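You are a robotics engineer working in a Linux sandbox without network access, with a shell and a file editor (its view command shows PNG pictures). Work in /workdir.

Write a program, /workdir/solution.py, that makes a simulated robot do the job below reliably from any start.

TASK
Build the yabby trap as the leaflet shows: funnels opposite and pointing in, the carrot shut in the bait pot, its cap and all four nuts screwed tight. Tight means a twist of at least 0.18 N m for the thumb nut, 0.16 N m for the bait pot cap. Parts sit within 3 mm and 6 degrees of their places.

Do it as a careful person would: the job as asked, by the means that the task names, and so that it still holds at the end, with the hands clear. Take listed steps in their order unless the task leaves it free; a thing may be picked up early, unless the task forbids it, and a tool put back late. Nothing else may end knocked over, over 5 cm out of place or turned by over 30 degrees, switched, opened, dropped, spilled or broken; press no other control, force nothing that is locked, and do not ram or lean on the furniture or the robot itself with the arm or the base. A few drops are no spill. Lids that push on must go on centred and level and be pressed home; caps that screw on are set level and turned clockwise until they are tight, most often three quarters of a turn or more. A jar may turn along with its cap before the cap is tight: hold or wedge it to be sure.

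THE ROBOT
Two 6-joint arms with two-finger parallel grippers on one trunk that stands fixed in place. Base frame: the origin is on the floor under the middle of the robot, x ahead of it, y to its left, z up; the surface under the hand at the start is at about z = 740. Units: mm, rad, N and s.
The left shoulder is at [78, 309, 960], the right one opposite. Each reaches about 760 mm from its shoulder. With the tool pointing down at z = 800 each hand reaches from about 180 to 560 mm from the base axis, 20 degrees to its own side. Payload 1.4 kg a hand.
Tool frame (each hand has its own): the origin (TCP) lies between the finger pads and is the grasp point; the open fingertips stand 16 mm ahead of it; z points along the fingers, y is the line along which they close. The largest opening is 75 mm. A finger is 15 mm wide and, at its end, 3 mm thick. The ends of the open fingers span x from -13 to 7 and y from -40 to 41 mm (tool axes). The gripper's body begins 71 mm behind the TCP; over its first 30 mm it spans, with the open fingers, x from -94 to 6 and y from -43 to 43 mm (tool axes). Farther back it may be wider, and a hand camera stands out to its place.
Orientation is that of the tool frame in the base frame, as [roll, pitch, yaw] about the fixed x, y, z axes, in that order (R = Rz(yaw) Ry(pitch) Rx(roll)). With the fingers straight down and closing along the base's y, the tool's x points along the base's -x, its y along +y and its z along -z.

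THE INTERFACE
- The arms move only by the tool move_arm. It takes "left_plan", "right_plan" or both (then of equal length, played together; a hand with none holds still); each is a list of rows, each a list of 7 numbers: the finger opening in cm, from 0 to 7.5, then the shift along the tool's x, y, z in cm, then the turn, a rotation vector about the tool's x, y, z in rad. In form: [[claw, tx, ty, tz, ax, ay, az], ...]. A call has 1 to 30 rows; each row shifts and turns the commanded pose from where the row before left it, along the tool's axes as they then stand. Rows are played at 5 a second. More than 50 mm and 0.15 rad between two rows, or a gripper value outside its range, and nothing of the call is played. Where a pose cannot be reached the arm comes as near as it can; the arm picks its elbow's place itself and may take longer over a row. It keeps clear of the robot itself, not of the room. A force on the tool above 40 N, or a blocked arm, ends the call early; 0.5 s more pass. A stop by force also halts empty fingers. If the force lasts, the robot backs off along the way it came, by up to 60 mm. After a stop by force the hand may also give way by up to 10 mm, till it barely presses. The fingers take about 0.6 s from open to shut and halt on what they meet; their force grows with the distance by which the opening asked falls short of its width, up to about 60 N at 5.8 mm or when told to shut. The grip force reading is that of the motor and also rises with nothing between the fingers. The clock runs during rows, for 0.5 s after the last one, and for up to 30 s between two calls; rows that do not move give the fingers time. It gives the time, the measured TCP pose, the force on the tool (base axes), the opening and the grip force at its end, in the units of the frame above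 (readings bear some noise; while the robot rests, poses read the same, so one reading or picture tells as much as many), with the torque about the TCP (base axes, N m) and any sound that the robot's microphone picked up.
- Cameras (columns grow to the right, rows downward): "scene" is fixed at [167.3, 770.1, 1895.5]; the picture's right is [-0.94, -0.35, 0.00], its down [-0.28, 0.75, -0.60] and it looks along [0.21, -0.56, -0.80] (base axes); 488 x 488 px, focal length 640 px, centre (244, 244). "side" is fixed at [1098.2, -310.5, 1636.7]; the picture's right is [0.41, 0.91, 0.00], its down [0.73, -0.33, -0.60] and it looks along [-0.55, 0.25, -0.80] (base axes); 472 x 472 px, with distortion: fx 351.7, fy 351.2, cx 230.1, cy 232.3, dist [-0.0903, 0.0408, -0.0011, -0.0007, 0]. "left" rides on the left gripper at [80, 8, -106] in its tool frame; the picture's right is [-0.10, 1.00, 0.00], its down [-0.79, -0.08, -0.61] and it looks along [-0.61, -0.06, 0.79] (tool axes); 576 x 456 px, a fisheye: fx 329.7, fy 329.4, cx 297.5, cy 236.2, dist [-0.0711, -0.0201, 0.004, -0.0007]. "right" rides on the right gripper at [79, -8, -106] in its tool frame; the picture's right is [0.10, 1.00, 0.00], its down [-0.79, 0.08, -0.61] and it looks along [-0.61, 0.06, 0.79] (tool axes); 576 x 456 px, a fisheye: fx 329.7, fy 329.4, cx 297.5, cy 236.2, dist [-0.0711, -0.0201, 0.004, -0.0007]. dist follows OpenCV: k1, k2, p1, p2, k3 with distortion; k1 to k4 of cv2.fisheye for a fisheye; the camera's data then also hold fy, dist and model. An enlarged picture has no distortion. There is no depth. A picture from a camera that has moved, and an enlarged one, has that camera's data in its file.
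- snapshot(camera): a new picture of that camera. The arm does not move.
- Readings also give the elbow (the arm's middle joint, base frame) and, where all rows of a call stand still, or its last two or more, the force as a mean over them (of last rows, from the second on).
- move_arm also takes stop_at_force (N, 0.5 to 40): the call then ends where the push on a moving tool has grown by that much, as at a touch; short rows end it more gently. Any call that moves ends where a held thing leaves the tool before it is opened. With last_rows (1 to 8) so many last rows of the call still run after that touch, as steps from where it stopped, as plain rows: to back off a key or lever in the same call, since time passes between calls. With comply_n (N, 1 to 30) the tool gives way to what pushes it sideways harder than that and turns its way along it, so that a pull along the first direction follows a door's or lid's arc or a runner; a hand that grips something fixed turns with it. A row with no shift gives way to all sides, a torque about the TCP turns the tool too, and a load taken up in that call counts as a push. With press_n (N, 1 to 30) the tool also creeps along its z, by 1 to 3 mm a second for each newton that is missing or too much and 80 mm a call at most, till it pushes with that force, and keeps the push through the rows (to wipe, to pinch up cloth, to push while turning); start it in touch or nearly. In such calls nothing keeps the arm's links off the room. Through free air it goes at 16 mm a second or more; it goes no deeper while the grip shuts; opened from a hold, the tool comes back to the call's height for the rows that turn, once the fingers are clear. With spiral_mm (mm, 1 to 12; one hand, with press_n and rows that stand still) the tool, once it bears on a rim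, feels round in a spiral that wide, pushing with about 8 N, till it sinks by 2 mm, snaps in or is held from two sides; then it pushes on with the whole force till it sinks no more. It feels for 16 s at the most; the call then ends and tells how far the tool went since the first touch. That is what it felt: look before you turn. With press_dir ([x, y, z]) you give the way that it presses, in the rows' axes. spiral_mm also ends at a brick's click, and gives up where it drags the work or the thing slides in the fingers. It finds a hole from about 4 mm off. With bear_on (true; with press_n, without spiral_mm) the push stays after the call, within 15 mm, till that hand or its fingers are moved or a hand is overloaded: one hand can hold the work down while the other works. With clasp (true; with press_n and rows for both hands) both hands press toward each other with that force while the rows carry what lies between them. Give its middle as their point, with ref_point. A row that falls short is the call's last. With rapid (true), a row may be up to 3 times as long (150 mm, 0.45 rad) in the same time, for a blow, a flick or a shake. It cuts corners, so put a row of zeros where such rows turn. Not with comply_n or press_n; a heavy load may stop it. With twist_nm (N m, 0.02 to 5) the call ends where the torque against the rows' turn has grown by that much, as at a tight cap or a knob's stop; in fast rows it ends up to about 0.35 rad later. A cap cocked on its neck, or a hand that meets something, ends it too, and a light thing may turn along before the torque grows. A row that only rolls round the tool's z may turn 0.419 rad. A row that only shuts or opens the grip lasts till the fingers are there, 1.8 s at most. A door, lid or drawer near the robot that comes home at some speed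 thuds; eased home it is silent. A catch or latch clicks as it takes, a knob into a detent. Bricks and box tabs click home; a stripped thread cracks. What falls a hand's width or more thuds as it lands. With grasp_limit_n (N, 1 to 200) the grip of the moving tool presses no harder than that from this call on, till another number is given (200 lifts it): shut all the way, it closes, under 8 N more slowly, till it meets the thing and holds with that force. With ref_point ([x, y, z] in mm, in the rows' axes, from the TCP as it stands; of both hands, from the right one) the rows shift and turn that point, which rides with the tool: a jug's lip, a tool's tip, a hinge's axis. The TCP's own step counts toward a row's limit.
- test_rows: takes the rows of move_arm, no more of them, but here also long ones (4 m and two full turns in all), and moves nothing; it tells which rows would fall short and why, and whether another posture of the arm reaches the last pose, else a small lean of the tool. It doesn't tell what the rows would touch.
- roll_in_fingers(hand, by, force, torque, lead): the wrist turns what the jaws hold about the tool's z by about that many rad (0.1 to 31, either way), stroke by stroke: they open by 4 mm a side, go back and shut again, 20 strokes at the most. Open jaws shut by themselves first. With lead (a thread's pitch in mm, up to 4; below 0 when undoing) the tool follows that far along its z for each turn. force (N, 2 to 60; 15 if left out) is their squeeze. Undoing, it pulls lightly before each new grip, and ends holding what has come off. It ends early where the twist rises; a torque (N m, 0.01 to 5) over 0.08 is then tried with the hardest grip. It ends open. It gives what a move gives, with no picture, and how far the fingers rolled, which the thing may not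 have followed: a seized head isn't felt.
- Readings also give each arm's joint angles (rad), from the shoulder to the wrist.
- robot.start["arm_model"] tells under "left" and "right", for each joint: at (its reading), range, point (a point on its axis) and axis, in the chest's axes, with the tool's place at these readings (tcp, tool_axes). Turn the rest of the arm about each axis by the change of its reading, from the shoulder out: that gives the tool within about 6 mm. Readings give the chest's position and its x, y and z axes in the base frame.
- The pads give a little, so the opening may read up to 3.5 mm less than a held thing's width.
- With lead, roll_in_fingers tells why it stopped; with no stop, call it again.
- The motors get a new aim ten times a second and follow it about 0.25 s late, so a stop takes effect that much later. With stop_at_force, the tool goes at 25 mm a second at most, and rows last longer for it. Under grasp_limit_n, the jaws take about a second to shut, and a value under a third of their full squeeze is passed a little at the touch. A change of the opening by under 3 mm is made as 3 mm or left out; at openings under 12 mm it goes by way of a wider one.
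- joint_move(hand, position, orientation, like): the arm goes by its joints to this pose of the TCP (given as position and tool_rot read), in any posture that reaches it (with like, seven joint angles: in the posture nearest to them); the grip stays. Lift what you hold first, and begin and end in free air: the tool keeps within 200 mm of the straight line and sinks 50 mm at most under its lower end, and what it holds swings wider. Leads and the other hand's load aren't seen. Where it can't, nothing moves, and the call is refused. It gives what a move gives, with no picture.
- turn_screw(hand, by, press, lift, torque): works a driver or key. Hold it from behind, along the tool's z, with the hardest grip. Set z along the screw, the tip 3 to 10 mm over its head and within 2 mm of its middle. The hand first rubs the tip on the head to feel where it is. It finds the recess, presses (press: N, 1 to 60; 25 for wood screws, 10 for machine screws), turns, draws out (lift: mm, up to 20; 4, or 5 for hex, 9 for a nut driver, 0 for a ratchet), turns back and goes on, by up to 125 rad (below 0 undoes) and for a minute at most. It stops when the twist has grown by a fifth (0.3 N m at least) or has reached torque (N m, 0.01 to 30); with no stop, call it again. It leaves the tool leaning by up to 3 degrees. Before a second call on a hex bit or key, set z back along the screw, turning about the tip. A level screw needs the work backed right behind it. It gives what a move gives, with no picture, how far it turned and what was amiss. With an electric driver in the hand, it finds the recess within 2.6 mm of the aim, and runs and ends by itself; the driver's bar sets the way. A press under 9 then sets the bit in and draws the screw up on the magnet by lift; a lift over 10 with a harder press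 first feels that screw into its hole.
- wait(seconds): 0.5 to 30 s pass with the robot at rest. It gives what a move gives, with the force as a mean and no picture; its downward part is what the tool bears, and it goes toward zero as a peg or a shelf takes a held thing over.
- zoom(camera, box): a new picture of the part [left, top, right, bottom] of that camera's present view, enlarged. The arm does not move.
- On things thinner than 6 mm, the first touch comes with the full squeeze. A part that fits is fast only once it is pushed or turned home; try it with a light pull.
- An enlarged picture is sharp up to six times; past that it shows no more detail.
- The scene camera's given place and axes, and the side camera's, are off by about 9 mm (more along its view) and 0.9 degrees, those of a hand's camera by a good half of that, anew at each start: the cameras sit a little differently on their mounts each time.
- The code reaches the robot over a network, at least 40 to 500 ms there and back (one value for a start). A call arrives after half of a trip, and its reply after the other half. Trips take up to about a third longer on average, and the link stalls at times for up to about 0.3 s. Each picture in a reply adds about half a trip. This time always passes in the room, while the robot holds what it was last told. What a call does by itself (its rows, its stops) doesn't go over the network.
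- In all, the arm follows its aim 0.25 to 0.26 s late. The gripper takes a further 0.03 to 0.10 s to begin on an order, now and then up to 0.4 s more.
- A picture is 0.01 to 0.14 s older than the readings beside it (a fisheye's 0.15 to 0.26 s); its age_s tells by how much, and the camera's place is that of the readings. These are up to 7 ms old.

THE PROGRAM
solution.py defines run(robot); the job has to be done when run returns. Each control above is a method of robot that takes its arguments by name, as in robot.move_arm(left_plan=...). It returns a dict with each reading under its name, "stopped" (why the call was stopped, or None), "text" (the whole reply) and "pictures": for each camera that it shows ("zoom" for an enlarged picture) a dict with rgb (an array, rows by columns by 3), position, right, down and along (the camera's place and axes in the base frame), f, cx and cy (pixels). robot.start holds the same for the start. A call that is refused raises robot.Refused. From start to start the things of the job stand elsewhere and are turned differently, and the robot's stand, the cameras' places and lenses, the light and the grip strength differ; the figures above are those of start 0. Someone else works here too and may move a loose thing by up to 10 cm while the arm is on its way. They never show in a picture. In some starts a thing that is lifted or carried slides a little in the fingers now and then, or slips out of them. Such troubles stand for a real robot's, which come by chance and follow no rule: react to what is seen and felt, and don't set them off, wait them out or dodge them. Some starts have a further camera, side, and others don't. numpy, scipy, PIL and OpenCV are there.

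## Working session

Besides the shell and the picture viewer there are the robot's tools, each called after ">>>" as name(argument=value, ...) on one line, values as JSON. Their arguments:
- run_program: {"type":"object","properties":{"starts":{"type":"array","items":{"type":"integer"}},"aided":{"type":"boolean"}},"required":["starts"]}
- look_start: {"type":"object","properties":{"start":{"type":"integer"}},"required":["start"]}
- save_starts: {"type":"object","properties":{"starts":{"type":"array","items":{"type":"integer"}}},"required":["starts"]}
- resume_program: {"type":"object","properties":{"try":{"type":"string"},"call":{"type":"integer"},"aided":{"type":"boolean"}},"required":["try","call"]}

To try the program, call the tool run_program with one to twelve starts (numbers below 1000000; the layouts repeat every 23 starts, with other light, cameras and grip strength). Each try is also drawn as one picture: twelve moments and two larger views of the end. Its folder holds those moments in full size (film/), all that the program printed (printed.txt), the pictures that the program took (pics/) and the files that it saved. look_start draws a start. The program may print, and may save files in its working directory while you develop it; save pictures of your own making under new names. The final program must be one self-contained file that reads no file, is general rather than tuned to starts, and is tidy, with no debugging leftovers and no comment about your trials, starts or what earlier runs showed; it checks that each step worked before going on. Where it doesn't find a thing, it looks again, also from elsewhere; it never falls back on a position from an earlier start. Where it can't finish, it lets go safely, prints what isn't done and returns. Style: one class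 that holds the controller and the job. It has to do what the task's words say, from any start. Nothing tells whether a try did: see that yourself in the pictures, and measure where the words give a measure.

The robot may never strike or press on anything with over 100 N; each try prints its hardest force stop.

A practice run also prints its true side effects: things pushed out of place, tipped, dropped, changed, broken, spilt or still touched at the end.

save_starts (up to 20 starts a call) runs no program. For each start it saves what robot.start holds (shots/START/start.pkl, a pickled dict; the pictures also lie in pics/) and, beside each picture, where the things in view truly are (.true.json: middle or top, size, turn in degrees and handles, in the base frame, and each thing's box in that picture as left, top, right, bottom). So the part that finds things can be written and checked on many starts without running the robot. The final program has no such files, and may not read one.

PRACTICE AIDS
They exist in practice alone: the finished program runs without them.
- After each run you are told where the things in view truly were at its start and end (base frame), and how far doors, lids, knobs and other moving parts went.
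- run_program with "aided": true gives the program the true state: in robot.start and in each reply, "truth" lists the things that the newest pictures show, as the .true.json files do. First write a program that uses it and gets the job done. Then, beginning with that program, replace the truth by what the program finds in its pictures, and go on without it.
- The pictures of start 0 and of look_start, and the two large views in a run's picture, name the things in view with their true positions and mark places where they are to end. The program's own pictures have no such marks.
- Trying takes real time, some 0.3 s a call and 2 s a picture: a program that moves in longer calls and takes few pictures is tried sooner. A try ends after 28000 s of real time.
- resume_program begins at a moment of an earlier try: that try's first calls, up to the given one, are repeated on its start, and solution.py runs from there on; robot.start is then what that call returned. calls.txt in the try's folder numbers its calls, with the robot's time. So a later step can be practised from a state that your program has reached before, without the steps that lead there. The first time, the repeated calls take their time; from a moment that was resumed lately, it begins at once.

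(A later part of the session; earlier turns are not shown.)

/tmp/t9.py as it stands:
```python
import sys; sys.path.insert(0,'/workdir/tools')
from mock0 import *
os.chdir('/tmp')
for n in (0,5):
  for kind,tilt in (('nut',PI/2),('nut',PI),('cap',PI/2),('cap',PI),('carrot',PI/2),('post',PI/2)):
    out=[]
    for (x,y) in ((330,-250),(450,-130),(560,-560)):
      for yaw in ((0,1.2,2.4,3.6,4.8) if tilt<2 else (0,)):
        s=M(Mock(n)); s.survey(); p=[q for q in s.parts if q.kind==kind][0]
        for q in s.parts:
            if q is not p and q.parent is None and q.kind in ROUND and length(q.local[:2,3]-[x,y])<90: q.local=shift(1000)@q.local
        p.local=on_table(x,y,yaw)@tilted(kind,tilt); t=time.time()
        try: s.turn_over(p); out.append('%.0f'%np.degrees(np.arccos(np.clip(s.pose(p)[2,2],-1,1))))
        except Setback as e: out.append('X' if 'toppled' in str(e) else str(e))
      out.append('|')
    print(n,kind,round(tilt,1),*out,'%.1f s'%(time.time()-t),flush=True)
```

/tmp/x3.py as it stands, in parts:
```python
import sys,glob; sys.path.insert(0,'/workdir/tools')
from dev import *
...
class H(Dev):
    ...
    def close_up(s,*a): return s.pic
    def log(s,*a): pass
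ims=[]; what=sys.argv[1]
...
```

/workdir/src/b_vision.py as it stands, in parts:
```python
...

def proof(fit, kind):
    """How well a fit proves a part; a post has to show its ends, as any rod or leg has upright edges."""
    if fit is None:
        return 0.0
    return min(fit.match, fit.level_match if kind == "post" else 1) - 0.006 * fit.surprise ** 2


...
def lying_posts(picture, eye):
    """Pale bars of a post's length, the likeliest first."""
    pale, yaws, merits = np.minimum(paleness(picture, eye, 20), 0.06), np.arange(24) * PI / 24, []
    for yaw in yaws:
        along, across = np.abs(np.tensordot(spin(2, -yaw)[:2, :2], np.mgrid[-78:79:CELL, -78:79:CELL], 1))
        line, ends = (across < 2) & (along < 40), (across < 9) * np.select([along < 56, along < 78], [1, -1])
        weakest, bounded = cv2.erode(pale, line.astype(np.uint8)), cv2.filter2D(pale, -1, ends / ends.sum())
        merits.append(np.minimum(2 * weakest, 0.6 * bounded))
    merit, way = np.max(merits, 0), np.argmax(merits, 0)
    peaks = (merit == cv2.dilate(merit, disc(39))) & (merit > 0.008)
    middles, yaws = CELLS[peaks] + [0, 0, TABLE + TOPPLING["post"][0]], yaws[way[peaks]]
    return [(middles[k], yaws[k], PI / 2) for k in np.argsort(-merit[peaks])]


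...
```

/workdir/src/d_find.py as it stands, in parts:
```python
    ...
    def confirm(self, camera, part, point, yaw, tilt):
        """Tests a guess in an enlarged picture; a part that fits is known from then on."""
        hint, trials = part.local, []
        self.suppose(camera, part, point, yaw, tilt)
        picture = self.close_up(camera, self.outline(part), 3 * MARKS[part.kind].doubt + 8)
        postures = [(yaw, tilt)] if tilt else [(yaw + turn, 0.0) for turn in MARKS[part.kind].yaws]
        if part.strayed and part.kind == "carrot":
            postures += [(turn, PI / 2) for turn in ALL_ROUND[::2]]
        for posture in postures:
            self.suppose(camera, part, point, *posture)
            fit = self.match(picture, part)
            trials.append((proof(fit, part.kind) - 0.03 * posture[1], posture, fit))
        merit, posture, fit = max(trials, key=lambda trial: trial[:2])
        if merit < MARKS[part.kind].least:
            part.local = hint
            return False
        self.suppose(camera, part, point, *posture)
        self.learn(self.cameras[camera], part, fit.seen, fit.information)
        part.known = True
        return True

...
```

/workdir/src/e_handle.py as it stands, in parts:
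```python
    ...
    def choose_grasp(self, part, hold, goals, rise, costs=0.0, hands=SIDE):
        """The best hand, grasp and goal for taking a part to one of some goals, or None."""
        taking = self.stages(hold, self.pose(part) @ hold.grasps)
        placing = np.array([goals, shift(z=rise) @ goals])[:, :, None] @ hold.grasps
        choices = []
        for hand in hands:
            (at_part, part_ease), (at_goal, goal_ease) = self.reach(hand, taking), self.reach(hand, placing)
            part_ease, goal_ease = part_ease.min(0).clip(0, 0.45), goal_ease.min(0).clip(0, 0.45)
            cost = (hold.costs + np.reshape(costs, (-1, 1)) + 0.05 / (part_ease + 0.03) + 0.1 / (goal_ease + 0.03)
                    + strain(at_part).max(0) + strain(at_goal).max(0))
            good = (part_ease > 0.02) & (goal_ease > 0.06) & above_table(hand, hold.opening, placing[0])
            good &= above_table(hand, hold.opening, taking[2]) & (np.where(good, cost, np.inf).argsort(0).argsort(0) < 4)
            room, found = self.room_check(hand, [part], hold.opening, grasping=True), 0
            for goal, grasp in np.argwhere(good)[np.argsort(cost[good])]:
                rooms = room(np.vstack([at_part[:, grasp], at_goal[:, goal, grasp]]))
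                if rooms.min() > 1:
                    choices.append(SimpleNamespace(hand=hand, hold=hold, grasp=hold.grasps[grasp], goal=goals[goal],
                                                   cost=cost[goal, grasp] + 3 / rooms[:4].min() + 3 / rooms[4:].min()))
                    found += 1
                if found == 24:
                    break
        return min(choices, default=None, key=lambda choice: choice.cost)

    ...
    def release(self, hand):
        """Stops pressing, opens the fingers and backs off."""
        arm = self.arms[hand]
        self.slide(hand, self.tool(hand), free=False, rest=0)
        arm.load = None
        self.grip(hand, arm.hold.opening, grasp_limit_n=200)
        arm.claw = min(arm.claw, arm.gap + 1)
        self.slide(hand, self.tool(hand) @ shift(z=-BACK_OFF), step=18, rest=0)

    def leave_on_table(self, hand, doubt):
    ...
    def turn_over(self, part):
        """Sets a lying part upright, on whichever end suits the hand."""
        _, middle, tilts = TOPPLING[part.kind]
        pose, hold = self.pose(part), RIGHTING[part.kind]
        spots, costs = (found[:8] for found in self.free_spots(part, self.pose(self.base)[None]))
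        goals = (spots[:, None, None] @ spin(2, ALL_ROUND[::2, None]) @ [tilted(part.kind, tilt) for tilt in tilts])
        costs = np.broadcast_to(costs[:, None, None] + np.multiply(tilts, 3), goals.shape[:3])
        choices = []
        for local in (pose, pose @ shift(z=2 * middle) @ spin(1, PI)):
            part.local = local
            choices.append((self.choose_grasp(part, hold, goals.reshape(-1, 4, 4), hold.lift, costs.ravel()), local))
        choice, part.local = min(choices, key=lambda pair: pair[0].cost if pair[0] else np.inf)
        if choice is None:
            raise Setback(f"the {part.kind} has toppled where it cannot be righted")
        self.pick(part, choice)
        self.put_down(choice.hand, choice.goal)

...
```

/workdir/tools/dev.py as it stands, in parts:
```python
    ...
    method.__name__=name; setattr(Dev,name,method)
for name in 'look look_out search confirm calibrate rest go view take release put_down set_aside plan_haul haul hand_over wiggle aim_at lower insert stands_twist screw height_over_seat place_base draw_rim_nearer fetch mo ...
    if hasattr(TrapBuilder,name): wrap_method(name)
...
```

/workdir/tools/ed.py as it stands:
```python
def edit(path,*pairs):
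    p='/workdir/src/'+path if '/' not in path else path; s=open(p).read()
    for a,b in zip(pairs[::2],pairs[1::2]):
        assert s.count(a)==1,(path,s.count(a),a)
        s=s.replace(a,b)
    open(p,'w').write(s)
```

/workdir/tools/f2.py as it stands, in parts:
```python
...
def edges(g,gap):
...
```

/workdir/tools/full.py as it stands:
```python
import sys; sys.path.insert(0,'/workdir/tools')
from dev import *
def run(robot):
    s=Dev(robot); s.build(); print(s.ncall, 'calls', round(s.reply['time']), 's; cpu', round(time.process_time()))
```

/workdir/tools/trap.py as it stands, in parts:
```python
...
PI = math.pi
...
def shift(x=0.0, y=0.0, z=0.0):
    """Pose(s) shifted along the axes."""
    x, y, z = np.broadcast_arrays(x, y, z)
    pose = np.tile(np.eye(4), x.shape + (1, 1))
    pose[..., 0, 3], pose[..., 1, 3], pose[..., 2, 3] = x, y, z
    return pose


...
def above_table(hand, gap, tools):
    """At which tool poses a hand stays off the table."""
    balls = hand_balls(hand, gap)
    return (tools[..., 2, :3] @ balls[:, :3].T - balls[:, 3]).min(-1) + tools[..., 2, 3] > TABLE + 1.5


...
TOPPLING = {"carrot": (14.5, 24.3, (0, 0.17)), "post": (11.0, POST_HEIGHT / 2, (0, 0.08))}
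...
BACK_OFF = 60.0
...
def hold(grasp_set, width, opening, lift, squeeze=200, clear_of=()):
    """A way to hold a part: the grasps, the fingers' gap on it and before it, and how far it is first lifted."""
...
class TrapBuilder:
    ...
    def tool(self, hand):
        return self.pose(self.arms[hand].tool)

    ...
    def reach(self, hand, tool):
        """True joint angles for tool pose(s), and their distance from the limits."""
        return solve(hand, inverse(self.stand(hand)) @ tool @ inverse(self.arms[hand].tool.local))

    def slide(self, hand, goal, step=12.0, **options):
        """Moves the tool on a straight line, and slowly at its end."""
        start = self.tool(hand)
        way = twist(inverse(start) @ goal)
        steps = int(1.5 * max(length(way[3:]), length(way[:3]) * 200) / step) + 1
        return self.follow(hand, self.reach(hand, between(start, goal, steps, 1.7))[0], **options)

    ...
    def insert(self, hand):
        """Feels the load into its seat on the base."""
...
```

View /workdir/v/z.png

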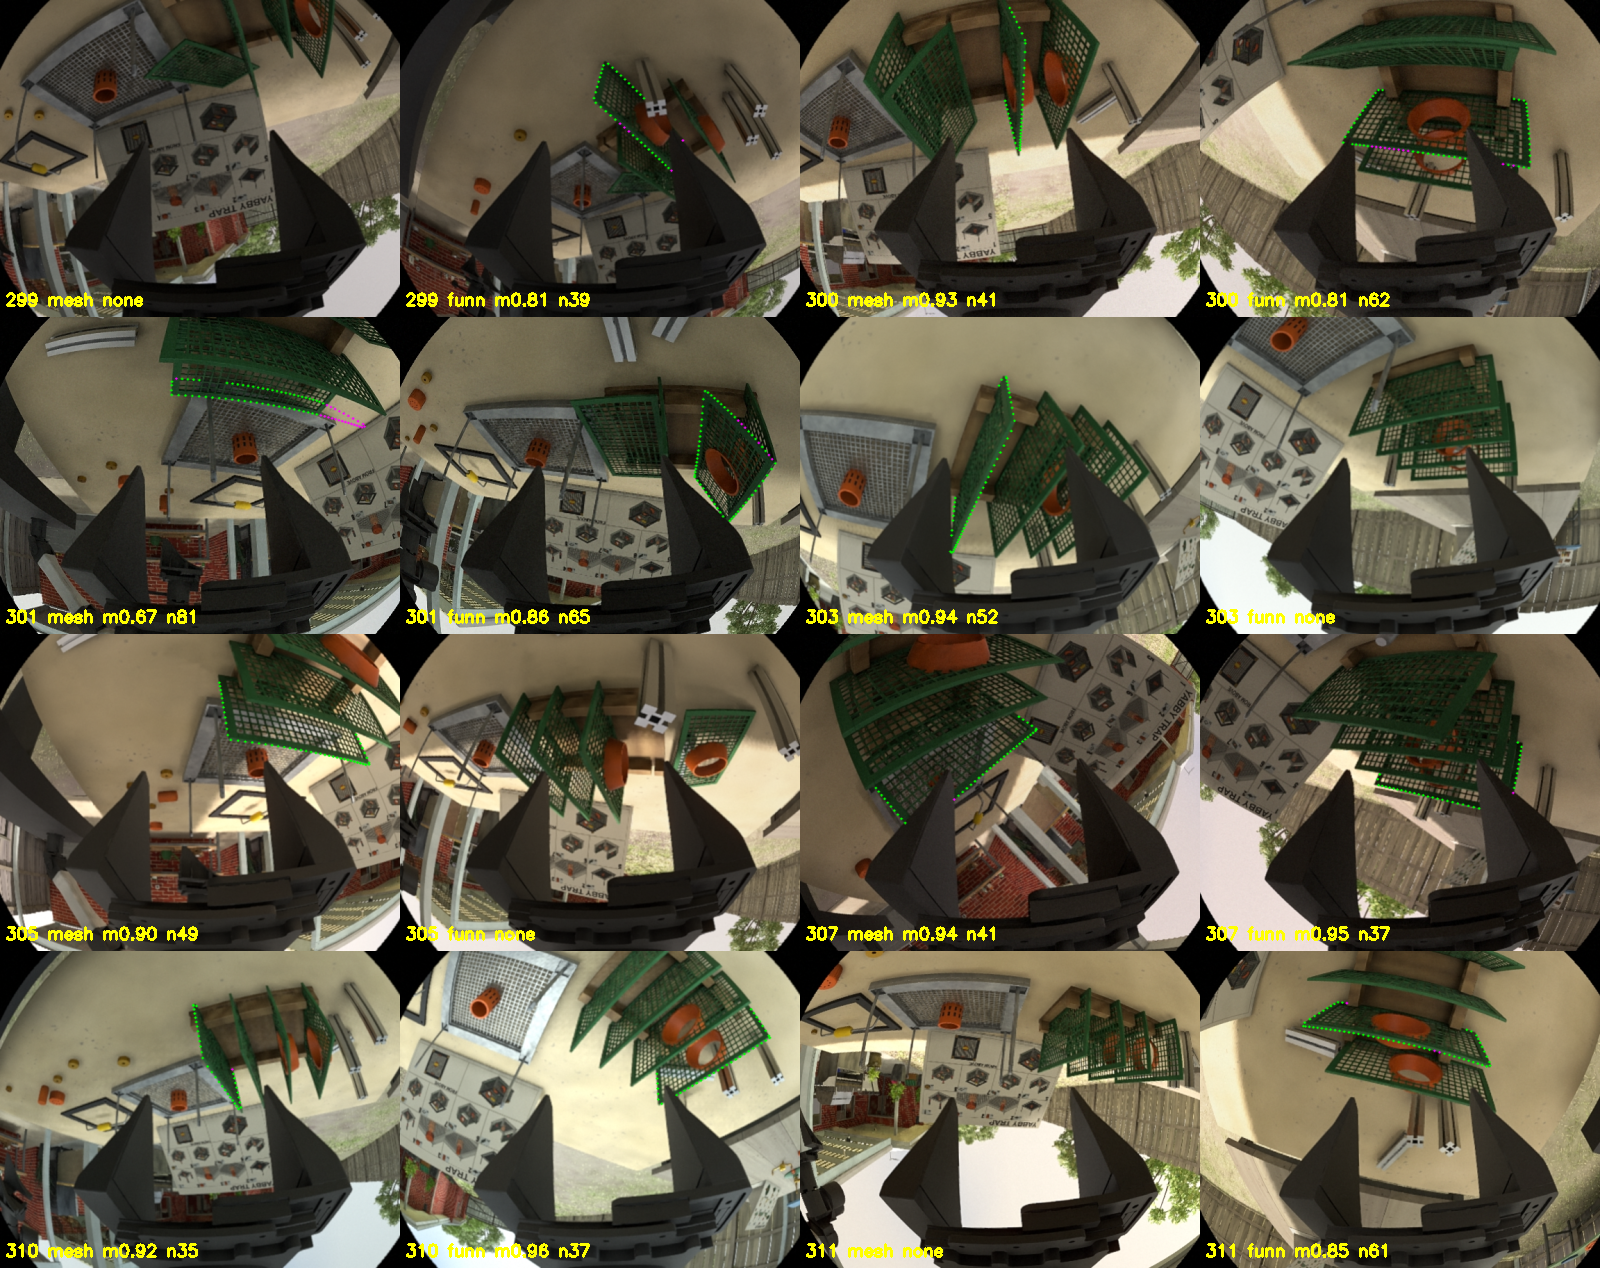

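```bash
cd /workdir; export OMP_NUM_THREADS=1 OPENBLAS_NUM_THREADS=1; python3 /tmp/x3.py post 0 4 > /tmp/a.txt 2>&1 & python3 /tmp/x3.py post 4 8 > /tmp/b.txt 2>&1; wait; cat /tmp/a.txt /tmp/b.txt; python3 -c "
import cv2,numpy as np
cv2.imwrite('/workdir/v/z.png',np.vstack([cv2.imread('/workdir/v/z%d.png'%i) for i in (0,4)]))"; sed -i "s/for kind,tilt in .*/for kind,tilt in (('carrot',PI\/2),('post',PI\/2)):/; s/((330,-250),(450,-130),(560,-560))/((330,-250),(450,-130),(560,-560),(330,300),(600,560),(650,450))/" /tmp/t9.py; python3 /tmp/t9.py
```

```text
299 post m0.87 n82 P(615 418 740 y-34 t0) [640. 423.] 1.1 s
299 post none P(395 196 740 y0 t0) [395. 196.] 2.1 s
300 post none P(599 451 740 y0 t0) [599. 451.] 2.4 s
300 post m0.71 n59 P(543 578 740 y26 t0) [558. 582.] 1.1 s
301 post none P(403 239 740 y0 t0) [403. 239.] 1.5 s
301 post none P(413 310 740 y0 t0) [413. 310.] 1.6 s
303 post m0.72 n95 P(528 468 740 y-21 t0) [531. 468.] 1.1 s
303 post none P(492 249 740 y0 t0) [492. 249.] 2.6 s
305 post none P(394 268 740 y0 t0) [394. 268.] 2.9 s
305 post none P(605 413 740 y0 t0) [605. 413.] 1.6 s
307 post m0.87 n66 P(584 521 740 y31 t0) [357. 464.] 1.0 s
307 post none P(616 512 740 y0 t0) [616. 512.] 2.0 s
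310 post m0.92 n68 P(643 563 740 y69 t0) [659. 537.] 1.1 s
310 post m0.89 n65 P(644 563 740 y72 t0) [538. 560.] 1.0 s
311 post none P(478 564 740 y0 t0) [478. 564.] 2.2 s
311 post none P(751 329 740 y0 t0) [751. 329.] 2.3 s
0 carrot 1.6 0 0 0 X 0 | 0 X X X X | 0 X 0 0 X | X 0 0 X 0 | 0 X X 0 X | X X 0 X X | 0.4 s
  limit -0.29 ['put_down', 'leave_on_table', 'release', 'slide']
  limit -0.15 ['put_down', 'leave_on_table', 'release', 'slide']
0 post 1.6 0 0 0 0 0 | 0 X 0 0 X | 0 X 0 0 0 | X 0 0 0 0 | 0 0 X 0 X | X X 0 X X | 0.4 s
5 carrot 1.6 0 0 0 0 0 | 0 0 0 0 0 | 0 X 0 0 0 | X 0 0 X X | 0 X X X X | X X X X X | 0.4 s
  limit -0.29 ['put_down', 'leave_on_table', 'release', 'slide']
  limit -0.11 ['put_down', 'leave_on_table', 'release', 'slide']
  limit -0.23 ['put_down', 'leave_on_table', 'release', 'slide']
5 post 1.6 0 0 0 0 0 | 0 0 0 0 0 | 0 X 0 0 0 | X 0 0 X 0 | 0 X X X X | X X 0 X X | 0.4 s
```

View /workdir/v/z.png

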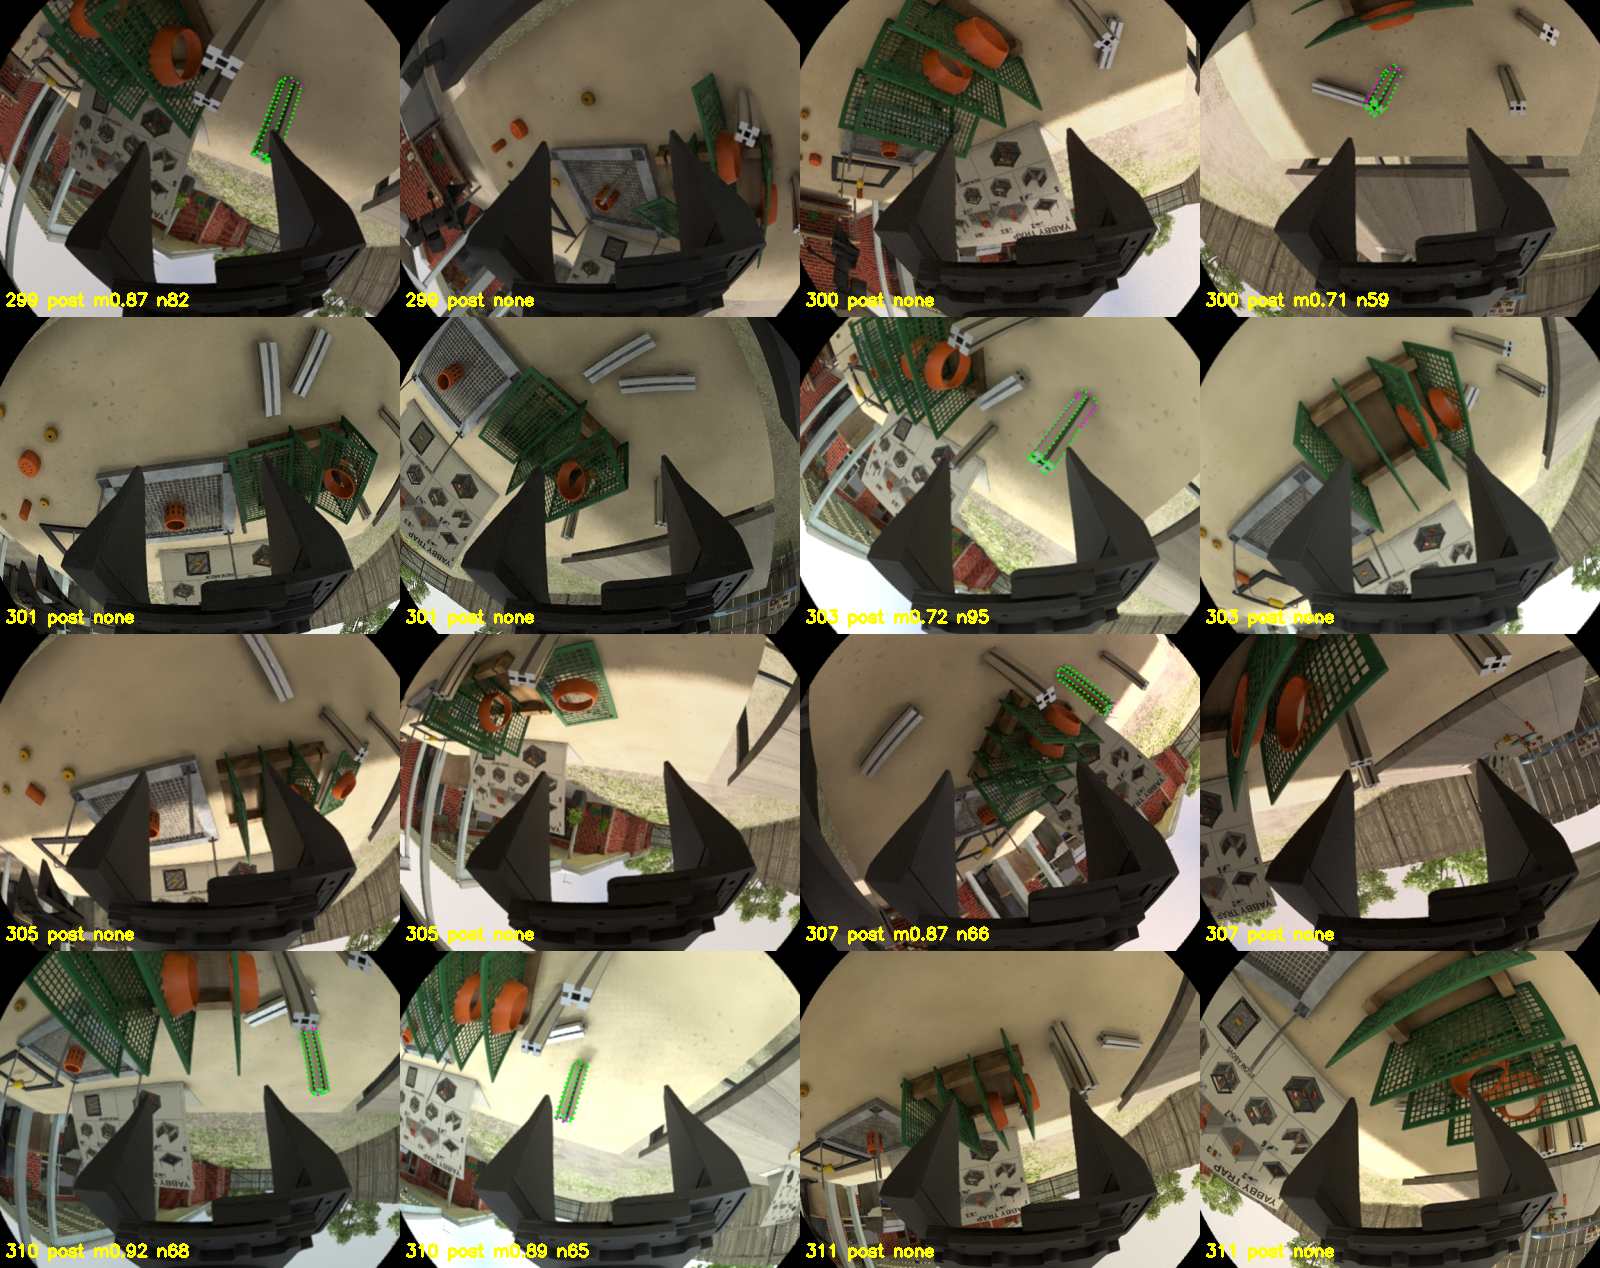

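```bash
cd /workdir; export OMP_NUM_THREADS=1 OPENBLAS_NUM_THREADS=1; sed 's/def log(s,\*a): pass/def log(s,*a): print(*a)/' /tmp/x3.py > /tmp/x4.py; python3 /tmp/x4.py post 2 3 | head -40 | cut -c1-170;  python3 /tmp/x4.py post 4 6 | grep -A2 "1.57" | cut -c1-170 | head -40
```

```text
> look left
fit 83 left base match 0.85 level 0.86 n 223 surprise 0.6 stout -0.1 move [-0.1  0.1 -0.   0.2 -0.1 -0.2]
> confirm left post@402,238 [345. 314. 751.] 2.62 1.57
fit 84 left post match 0.88 level 0.72 n 64 surprise 0.4 stout 0.3 move [-4.1  0.   0.   0.1 -4.   0.1]
< confirm False 
> confirm left post@402,238 [369. 248. 751.] 0.00 1.57
fit 85 left post match 0.77 level 0.32 n 80 surprise 3.3 stout -3.2 move [-0.7 -0.  -0.   0.1  1.8 -0.8]
< confirm False 
> confirm left post@402,238 [534.  29. 751.] 2.88 1.57
fit 86 left post match 0.48 level 0.25 n 48 surprise 2.5 stout 1.5 move [ 8.8 -0.4  3.9 -1.   8.  -8. ]
< confirm False 
> confirm left post@402,238 [525.  32. 751.] 2.88 1.57
fit 87 left post match 0.46 level 0.28 n 50 surprise 1.8 stout 0.4 move [ 2.9 -1.4  0.4  0.9  1.  -8.8]
< confirm False 
> confirm left post@402,238 [528.  29. 751.] 2.75 1.57
fit 88 left post match 0.47 level 0.32 n 51 surprise 3.0 stout 0.4 move [ -7.5   5.2   1.4  -5.3 -14.  -12.8]
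< confirm False 
> confirm left post@402,238 [537.  26. 751.] 2.75 1.57
fit 89 left post match 0.46 level 0.30 n 51 surprise 0.8 stout 0.1 move [-0.5  1.5  0.8 -1.9 -2.9 -0.4]
< confirm False 
301 post none P(403 239 740 y0 t0) [403. 239.] 1.8 s
> look left
fit 83 left base match 0.86 level 0.85 n 174 surprise 0.4 stout -0.3 move [-0.1  0.  -0.   0.3 -0.  -0.3]
> confirm left post@413,310 [345. 314. 751.] 2.62 1.57
fit 84 left post match 0.69 level 0.64 n 68 surprise 0.6 stout -0.2 move [-4.2 -0.   0.  -0.4 -3.2  0.3]
< confirm False 
> confirm left post@413,310 [369. 254. 751.] 0.00 1.57
fit 85 left post match 0.76 level 0.69 n 77 surprise 2.0 stout -1.6 move [-0.5  0.   0.  -0.3 -5.1 -0.4]
< confirm False 
> confirm left post@413,310 [624. 500. 751.] 0.00 1.57
fit 86 left post match 0.91 level 0.42 n 9 surprise 3.0 stout -0.3 move [ -3.7  -0.    0.   -0.1 -19.8 -12.1]
< confirm False 
> confirm left post@413,310 [534. 161. 751.] 0.26 1.57
fit 87 left post match 0.43 level 0.28 n 53 surprise 3.0 stout 0.8 move [19.   1.4  0.2 -1.6 14.3 12.2] LOW
< confirm False 
> confirm left post@413,310 [774. 356. 751.] 0.00 1.57
fit 88 left post match 0.59 level 0.36 n 22 surprise 1.9 stout 0.0 move [ -5.3  -0.    0.   -0.1  -7.2 -13.7]
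< confirm False 
> confirm left post@413,310 [699. 245. 751.] 1.70 1.57
fit 89 left post match 0.84 level 0.53 n 39 surprise 2.6 stout -1.0 move [ 3.1  0.   0.   0.2 18.6  0.4]
> confirm left post@394,267 [330. 281. 751.] 0.39 1.57
fit 115 left post match 0.74 level 0.54 n 64 surprise 2.1 stout -1.5 move [ 1.4 -0.   0.  -0.   3.  -6.1]
< confirm False 
--
> confirm left post@394,267 [633. 416. 751.] 0.00 1.57
fit 125 left post match 0.48 level 0.24 n 36 surprise 2.8 stout -0.2 move [  6.1  -0.    0.   -0.2   1.8 -18.8]
< confirm False 
--
> confirm left post@604,412 [621. 392. 751.] 2.88 1.57
fit 115 left post match 0.48 level 0.54 n 46 surprise 1.9 stout -0.1 move [-5.   0.  -0.  -0.1 -2.1  9.8]
< confirm False 
> confirm left post@604,412 [654. 743. 751.] 0.26 1.57
fit 116 left post match 0.44 level 0.27 n 44 surprise 1.3 stout 0.0 move [-4.5  0.1 -0.   0.5 -3.1 10.8] LOW
< confirm False 
--
> confirm left post@604,412 [594. 506. 751.] 0.00 1.57
fit 123 left post match 0.42 level 0.48 n 59 surprise 3.7 stout 1.3 move [  0.    0.    0.   -0.2 -15.6  13.2] LOW
< confirm False 
--
> confirm left post@616,512 [702. 548. 751.] 0.00 1.57
fit 120 left post match 0.31 level 0.23 n 66 surprise 2.4 stout 0.2 move [  5.6  -0.   -0.   -0.5  -5.7 -18. ] LOW
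< confirm False 
> confirm left post@616,512 [822. 539. 751.] 0.00 1.57
fit 121 left post match 0.50 level 0.59 n 33 surprise 2.6 stout -0.6 move [-20.3  -0.    0.   -0.9 -32.2 -14.7]
< confirm False 
> confirm left post@616,512 [783. 542. 751.] 0.00 1.57
fit 122 left post match 0.35 level 0.24 n 46 surprise 1.7 stout 0.1 move [ -3.2   0.   -0.   -0.1 -11.4  -4. ] LOW
< confirm False 
> confirm left post@616,512 [753. 545. 751.] 0.00 1.57
fit 123 left post match 0.41 level 0.41 n 51 surprise 2.7 stout 0.6 move [ -2.3  -0.1   0.   -1.1 -17.3 -19.2] LOW
< confirm False 
```

```bash
cd /workdir; python3 - <<'E'
import sys; sys.path.insert(0,'/workdir/tools')
from ed import edit
edit('b_vision.py','''def proof(fit, kind):
    """How well a fit proves a part; a post has to show its ends, as any rod or leg has upright edges."""
''','''def proof(fit, kind, lying=False):
    """How well a fit proves a part; a standing post has to show its ends, as any rod or leg has upright edges."""
''','fit.level_match if kind == "post" else 1)','fit.level_match + 0.25 * lying if kind == "post" else 1)',
'merit, way = np.max(merits, 0), np.argmax(merits, 0)','merit, way = cv2.GaussianBlur(np.max(merits, 0), (0, 0), 1), np.argmax(merits, 0)')
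edit('d_find.py','proof(fit, part.kind) - 0.03 * posture[1], posture','proof(fit, part.kind, tilt > 0) - 0.03 * (posture[1] - tilt), posture')
edit('e_handle.py','''        placing = np.array([goals, shift(z=rise) @ goals])[:, :, None] @ hold.grasps
''','''        placed = goals[:, None] @ hold.grasps
        placing = np.array([placed, shift(z=rise) @ placed, placed @ shift(z=-BACK_OFF / 2)])
''','above_table(hand, hold.opening, placing[0])','above_table(hand, hold.opening, placed)',
'''        """Sets a lying part upright, on whichever end suits the hand."""
        _, middle, tilts = TOPPLING[part.kind]
''','''        """Sets a lying part upright on whichever end suits the hand or, failing that, lays it down in a better place."""
        middle, tilts = TOPPLING[part.kind][1], np.array([*TOPPLING[part.kind][2], PI / 2])
''','np.multiply(tilts, 3)','10 * tilts')
E
tools/build.sh; export OMP_NUM_THREADS=1 OPENBLAS_NUM_THREADS=1; (python3 /tmp/x3.py post 0 8 > /tmp/a.txt 2>&1 &) ; sed -i "s/try: s.turn_over(p); out/try: s.turn_over(p); s.pose(p)[2,2]<.7 and (out.append('+'),s.turn_over(p)); out/" /tmp/t9.py; python3 /tmp/t9.py; cat /tmp/a.txt; cp /tmp/mockall.out /tmp/mock_before.out; tools/mockall.sh > /tmp/mockall.out; diff /tmp/mock_before.out /tmp/mockall.out | cut -c1-300
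```

```text
0 carrot 1.6 0 0 0 + 0 0 | 0 X X X X | 0 X 0 0 + 0 | X 0 0 X 0 | 0 + 0 X 0 X | X X 0 X X | 0.9 s
  limit -0.24 ['put_down', 'leave_on_table', 'release', 'slide']
  limit -0.04 ['put_down', 'leave_on_table', 'release', 'slide']
0 post 1.6 0 0 0 0 0 | 0 X 0 0 X | 0 X 0 0 0 | + 0 0 0 0 0 | 0 0 X 0 X | X X 0 X X | 0.9 s
5 carrot 1.6 0 0 0 0 0 | 0 0 0 0 0 | 0 X 0 0 0 | X 0 0 X X | 0 X X X X | X X X X X | 0.9 s
  limit -0.23 ['put_down', 'leave_on_table', 'release', 'slide']
5 post 1.6 0 0 0 0 0 | 0 0 0 0 0 | 0 X 0 0 0 | X 0 0 X 0 | 0 X X X X | X X 0 X X | 0.9 s
299 post m0.87 n82 P(615 418 740 y-34 t0) [640. 423.] 1.1 s
299 post none P(395 196 740 y0 t0) [395. 196.] 2.0 s
300 post none P(599 451 740 y0 t0) [599. 451.] 2.6 s
300 post m0.85 n56 P(705 564 751 y-141 t90) [558. 582.] 0.6 s
301 post m0.88 n64 P(395 290 751 y-130 t90) [403. 239.] 0.7 s
301 post m0.80 n67 P(395 289 751 y-137 t90) [413. 310.] 0.7 s
303 post m0.72 n95 P(528 468 740 y-21 t0) [531. 468.] 1.1 s
303 post none P(492 249 740 y0 t0) [492. 249.] 2.6 s
305 post m0.76 n60 P(272 260 751 y138 t90) [394. 268.] 0.8 s
305 post none P(605 413 740 y0 t0) [605. 413.] 1.6 s
307 post m0.87 n66 P(584 521 740 y31 t0) [357. 464.] 1.1 s
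307 post none P(616 512 740 y0 t0) [616. 512.] 2.1 s
310 post m0.92 n68 P(643 563 740 y69 t0) [659. 537.] 1.1 s
310 post m0.89 n65 P(644 563 740 y72 t0) [538. 560.] 1.0 s
311 post m0.89 n48 P(480 567 751 y105 t90) [478. 564.] 0.7 s
311 post none P(751 329 740 y0 t0) [751. 329.] 2.2 s
7,8c7,8
<  5 nut@354,-55>420 -240 y-68 nut@420,-136>400 -340 y-9 haul base@602,49>325 0 y0 
<  6 nut@334,-155>300 -240 y-25 nut@417,-84>420 -220 y80 haul base@583,15>325 0 y0 
---
>  5 nut@354,-55>420 -240 y-68 nut@420,-136>400 -340 y-9 haul base@602,49>325 -0 y0 
>  6 nut@334,-155>300 -240 y-25 nut@417,-84>420 -220 y80 haul base@583,15>325 -0 y0 
15,16c15,16
<  13 nut@455,-197>420 -260 y160 haul base@625,-40>325 -18 y-0 nut@608,-228>360 -360 y-115 nut@529,-419>400 -460 y90 haul rim@787,-336>627 -336 y-175 
<  14 carrot@462,-173>440 -260 y79 nut@330,79>280 240 y-112 nut@330,-112>320 -240 y32 haul base@598,34>325 0 y0 
---
>  13 nut@455,-197>420 -260 y160 haul base@625,-40>325 -18 y0 nut@608,-228>360 -360 y-115 nut@529,-419>400 -460 y90 haul rim@787,-336>627 -336 y-175 
>  14 carrot@462,-173>440 -260 y79 nut@330,79>280 240 y-112 nut@330,-112>320 -240 y32 haul base@598,34>325 0 y-0 
18,20c18,20
<  16 cap@370,-159>360 -260 y-85 nut@334,80>300 260 y33 nut@418,-22>440 -360 y-22 haul base@623,-22>325 -0 y-0 
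<  17 nut@396,50>340 260 y177 nut@442,-32>440 -240 y144 haul base@623,7>325 -0 y-0 
<  18 nut@382,121>300 260 y114 nut@469,-167>440 -220 y135 haul base@574,14>325 0 y0 
---
>  16 cap@370,-159>360 -260 y-85 nut@334,80>300 260 y33 nut@418,-22>440 -360 y-22 haul base@623,-22>325 -0 y0 
>  17 nut@396,50>340 260 y177 nut@442,-32>440 -240 y144 haul base@623,7>325 -0 y0 
>  18 nut@382,121>300 260 y114 nut@469,-167>440 -220 y135 haul base@574,14>325 -0 y0 
```

```bash
cd /workdir; python3 - <<'E'
import sys; sys.path.insert(0,'/workdir/tools')
from ed import edit
edit('e_handle.py','''        """Stops pressing, opens the fingers and backs off."""
''','''        """Stops pressing, opens the fingers and backs off as far as the joints allow."""
''','''        self.slide(hand, self.tool(hand) @ shift(z=-BACK_OFF), step=18, rest=0)
''','''        aways = self.tool(hand) @ shift(z=-BACK_OFF * np.array([1, 0.75, 0.5]))
        self.slide(hand, aways[np.minimum(self.reach(hand, aways)[1], 0).argmax()], step=18, rest=0)
''')
E
sed -i 's/ turn_over press_again/ turn_over press_again seek_wall/' tools/dev.py; tools/build.sh; python3 /tmp/t9.py; python3 tools/mock0.py 5; cp tools/full.py solution.py
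```

```text
0 carrot 1.6 0 0 0 + 0 0 | 0 X X X X | 0 X 0 0 + 0 | X 0 0 X 0 | 0 + 0 X 0 X | X X 0 X X | 1.3 s
0 post 1.6 0 0 0 0 0 | 0 X 0 0 X | 0 X 0 0 0 | + 0 0 0 0 0 | 0 0 X 0 X | X X 0 X X | 1.1 s
5 carrot 1.6 0 0 0 0 0 | 0 0 0 0 0 | 0 X 0 0 0 | X 0 0 X X | 0 X X X X | X X X X X | 0.9 s
5 post 1.6 0 0 0 0 0 | 0 0 0 0 0 | 0 X 0 0 0 | X 0 0 X 0 | 0 X X X X | X X 0 X X | 1.1 s
LAYOUT 5
   set_aside nut@354,-55 -> P(420 -240 740 y-68 t0) 
   set_aside nut@420,-136 -> P(400 -340 740 y-9 t0) 
   haul base@602,49 -> P(325 -0 740 y0 t0) 
The trap is built.
  calls 520 sim 743 cpu 17
```

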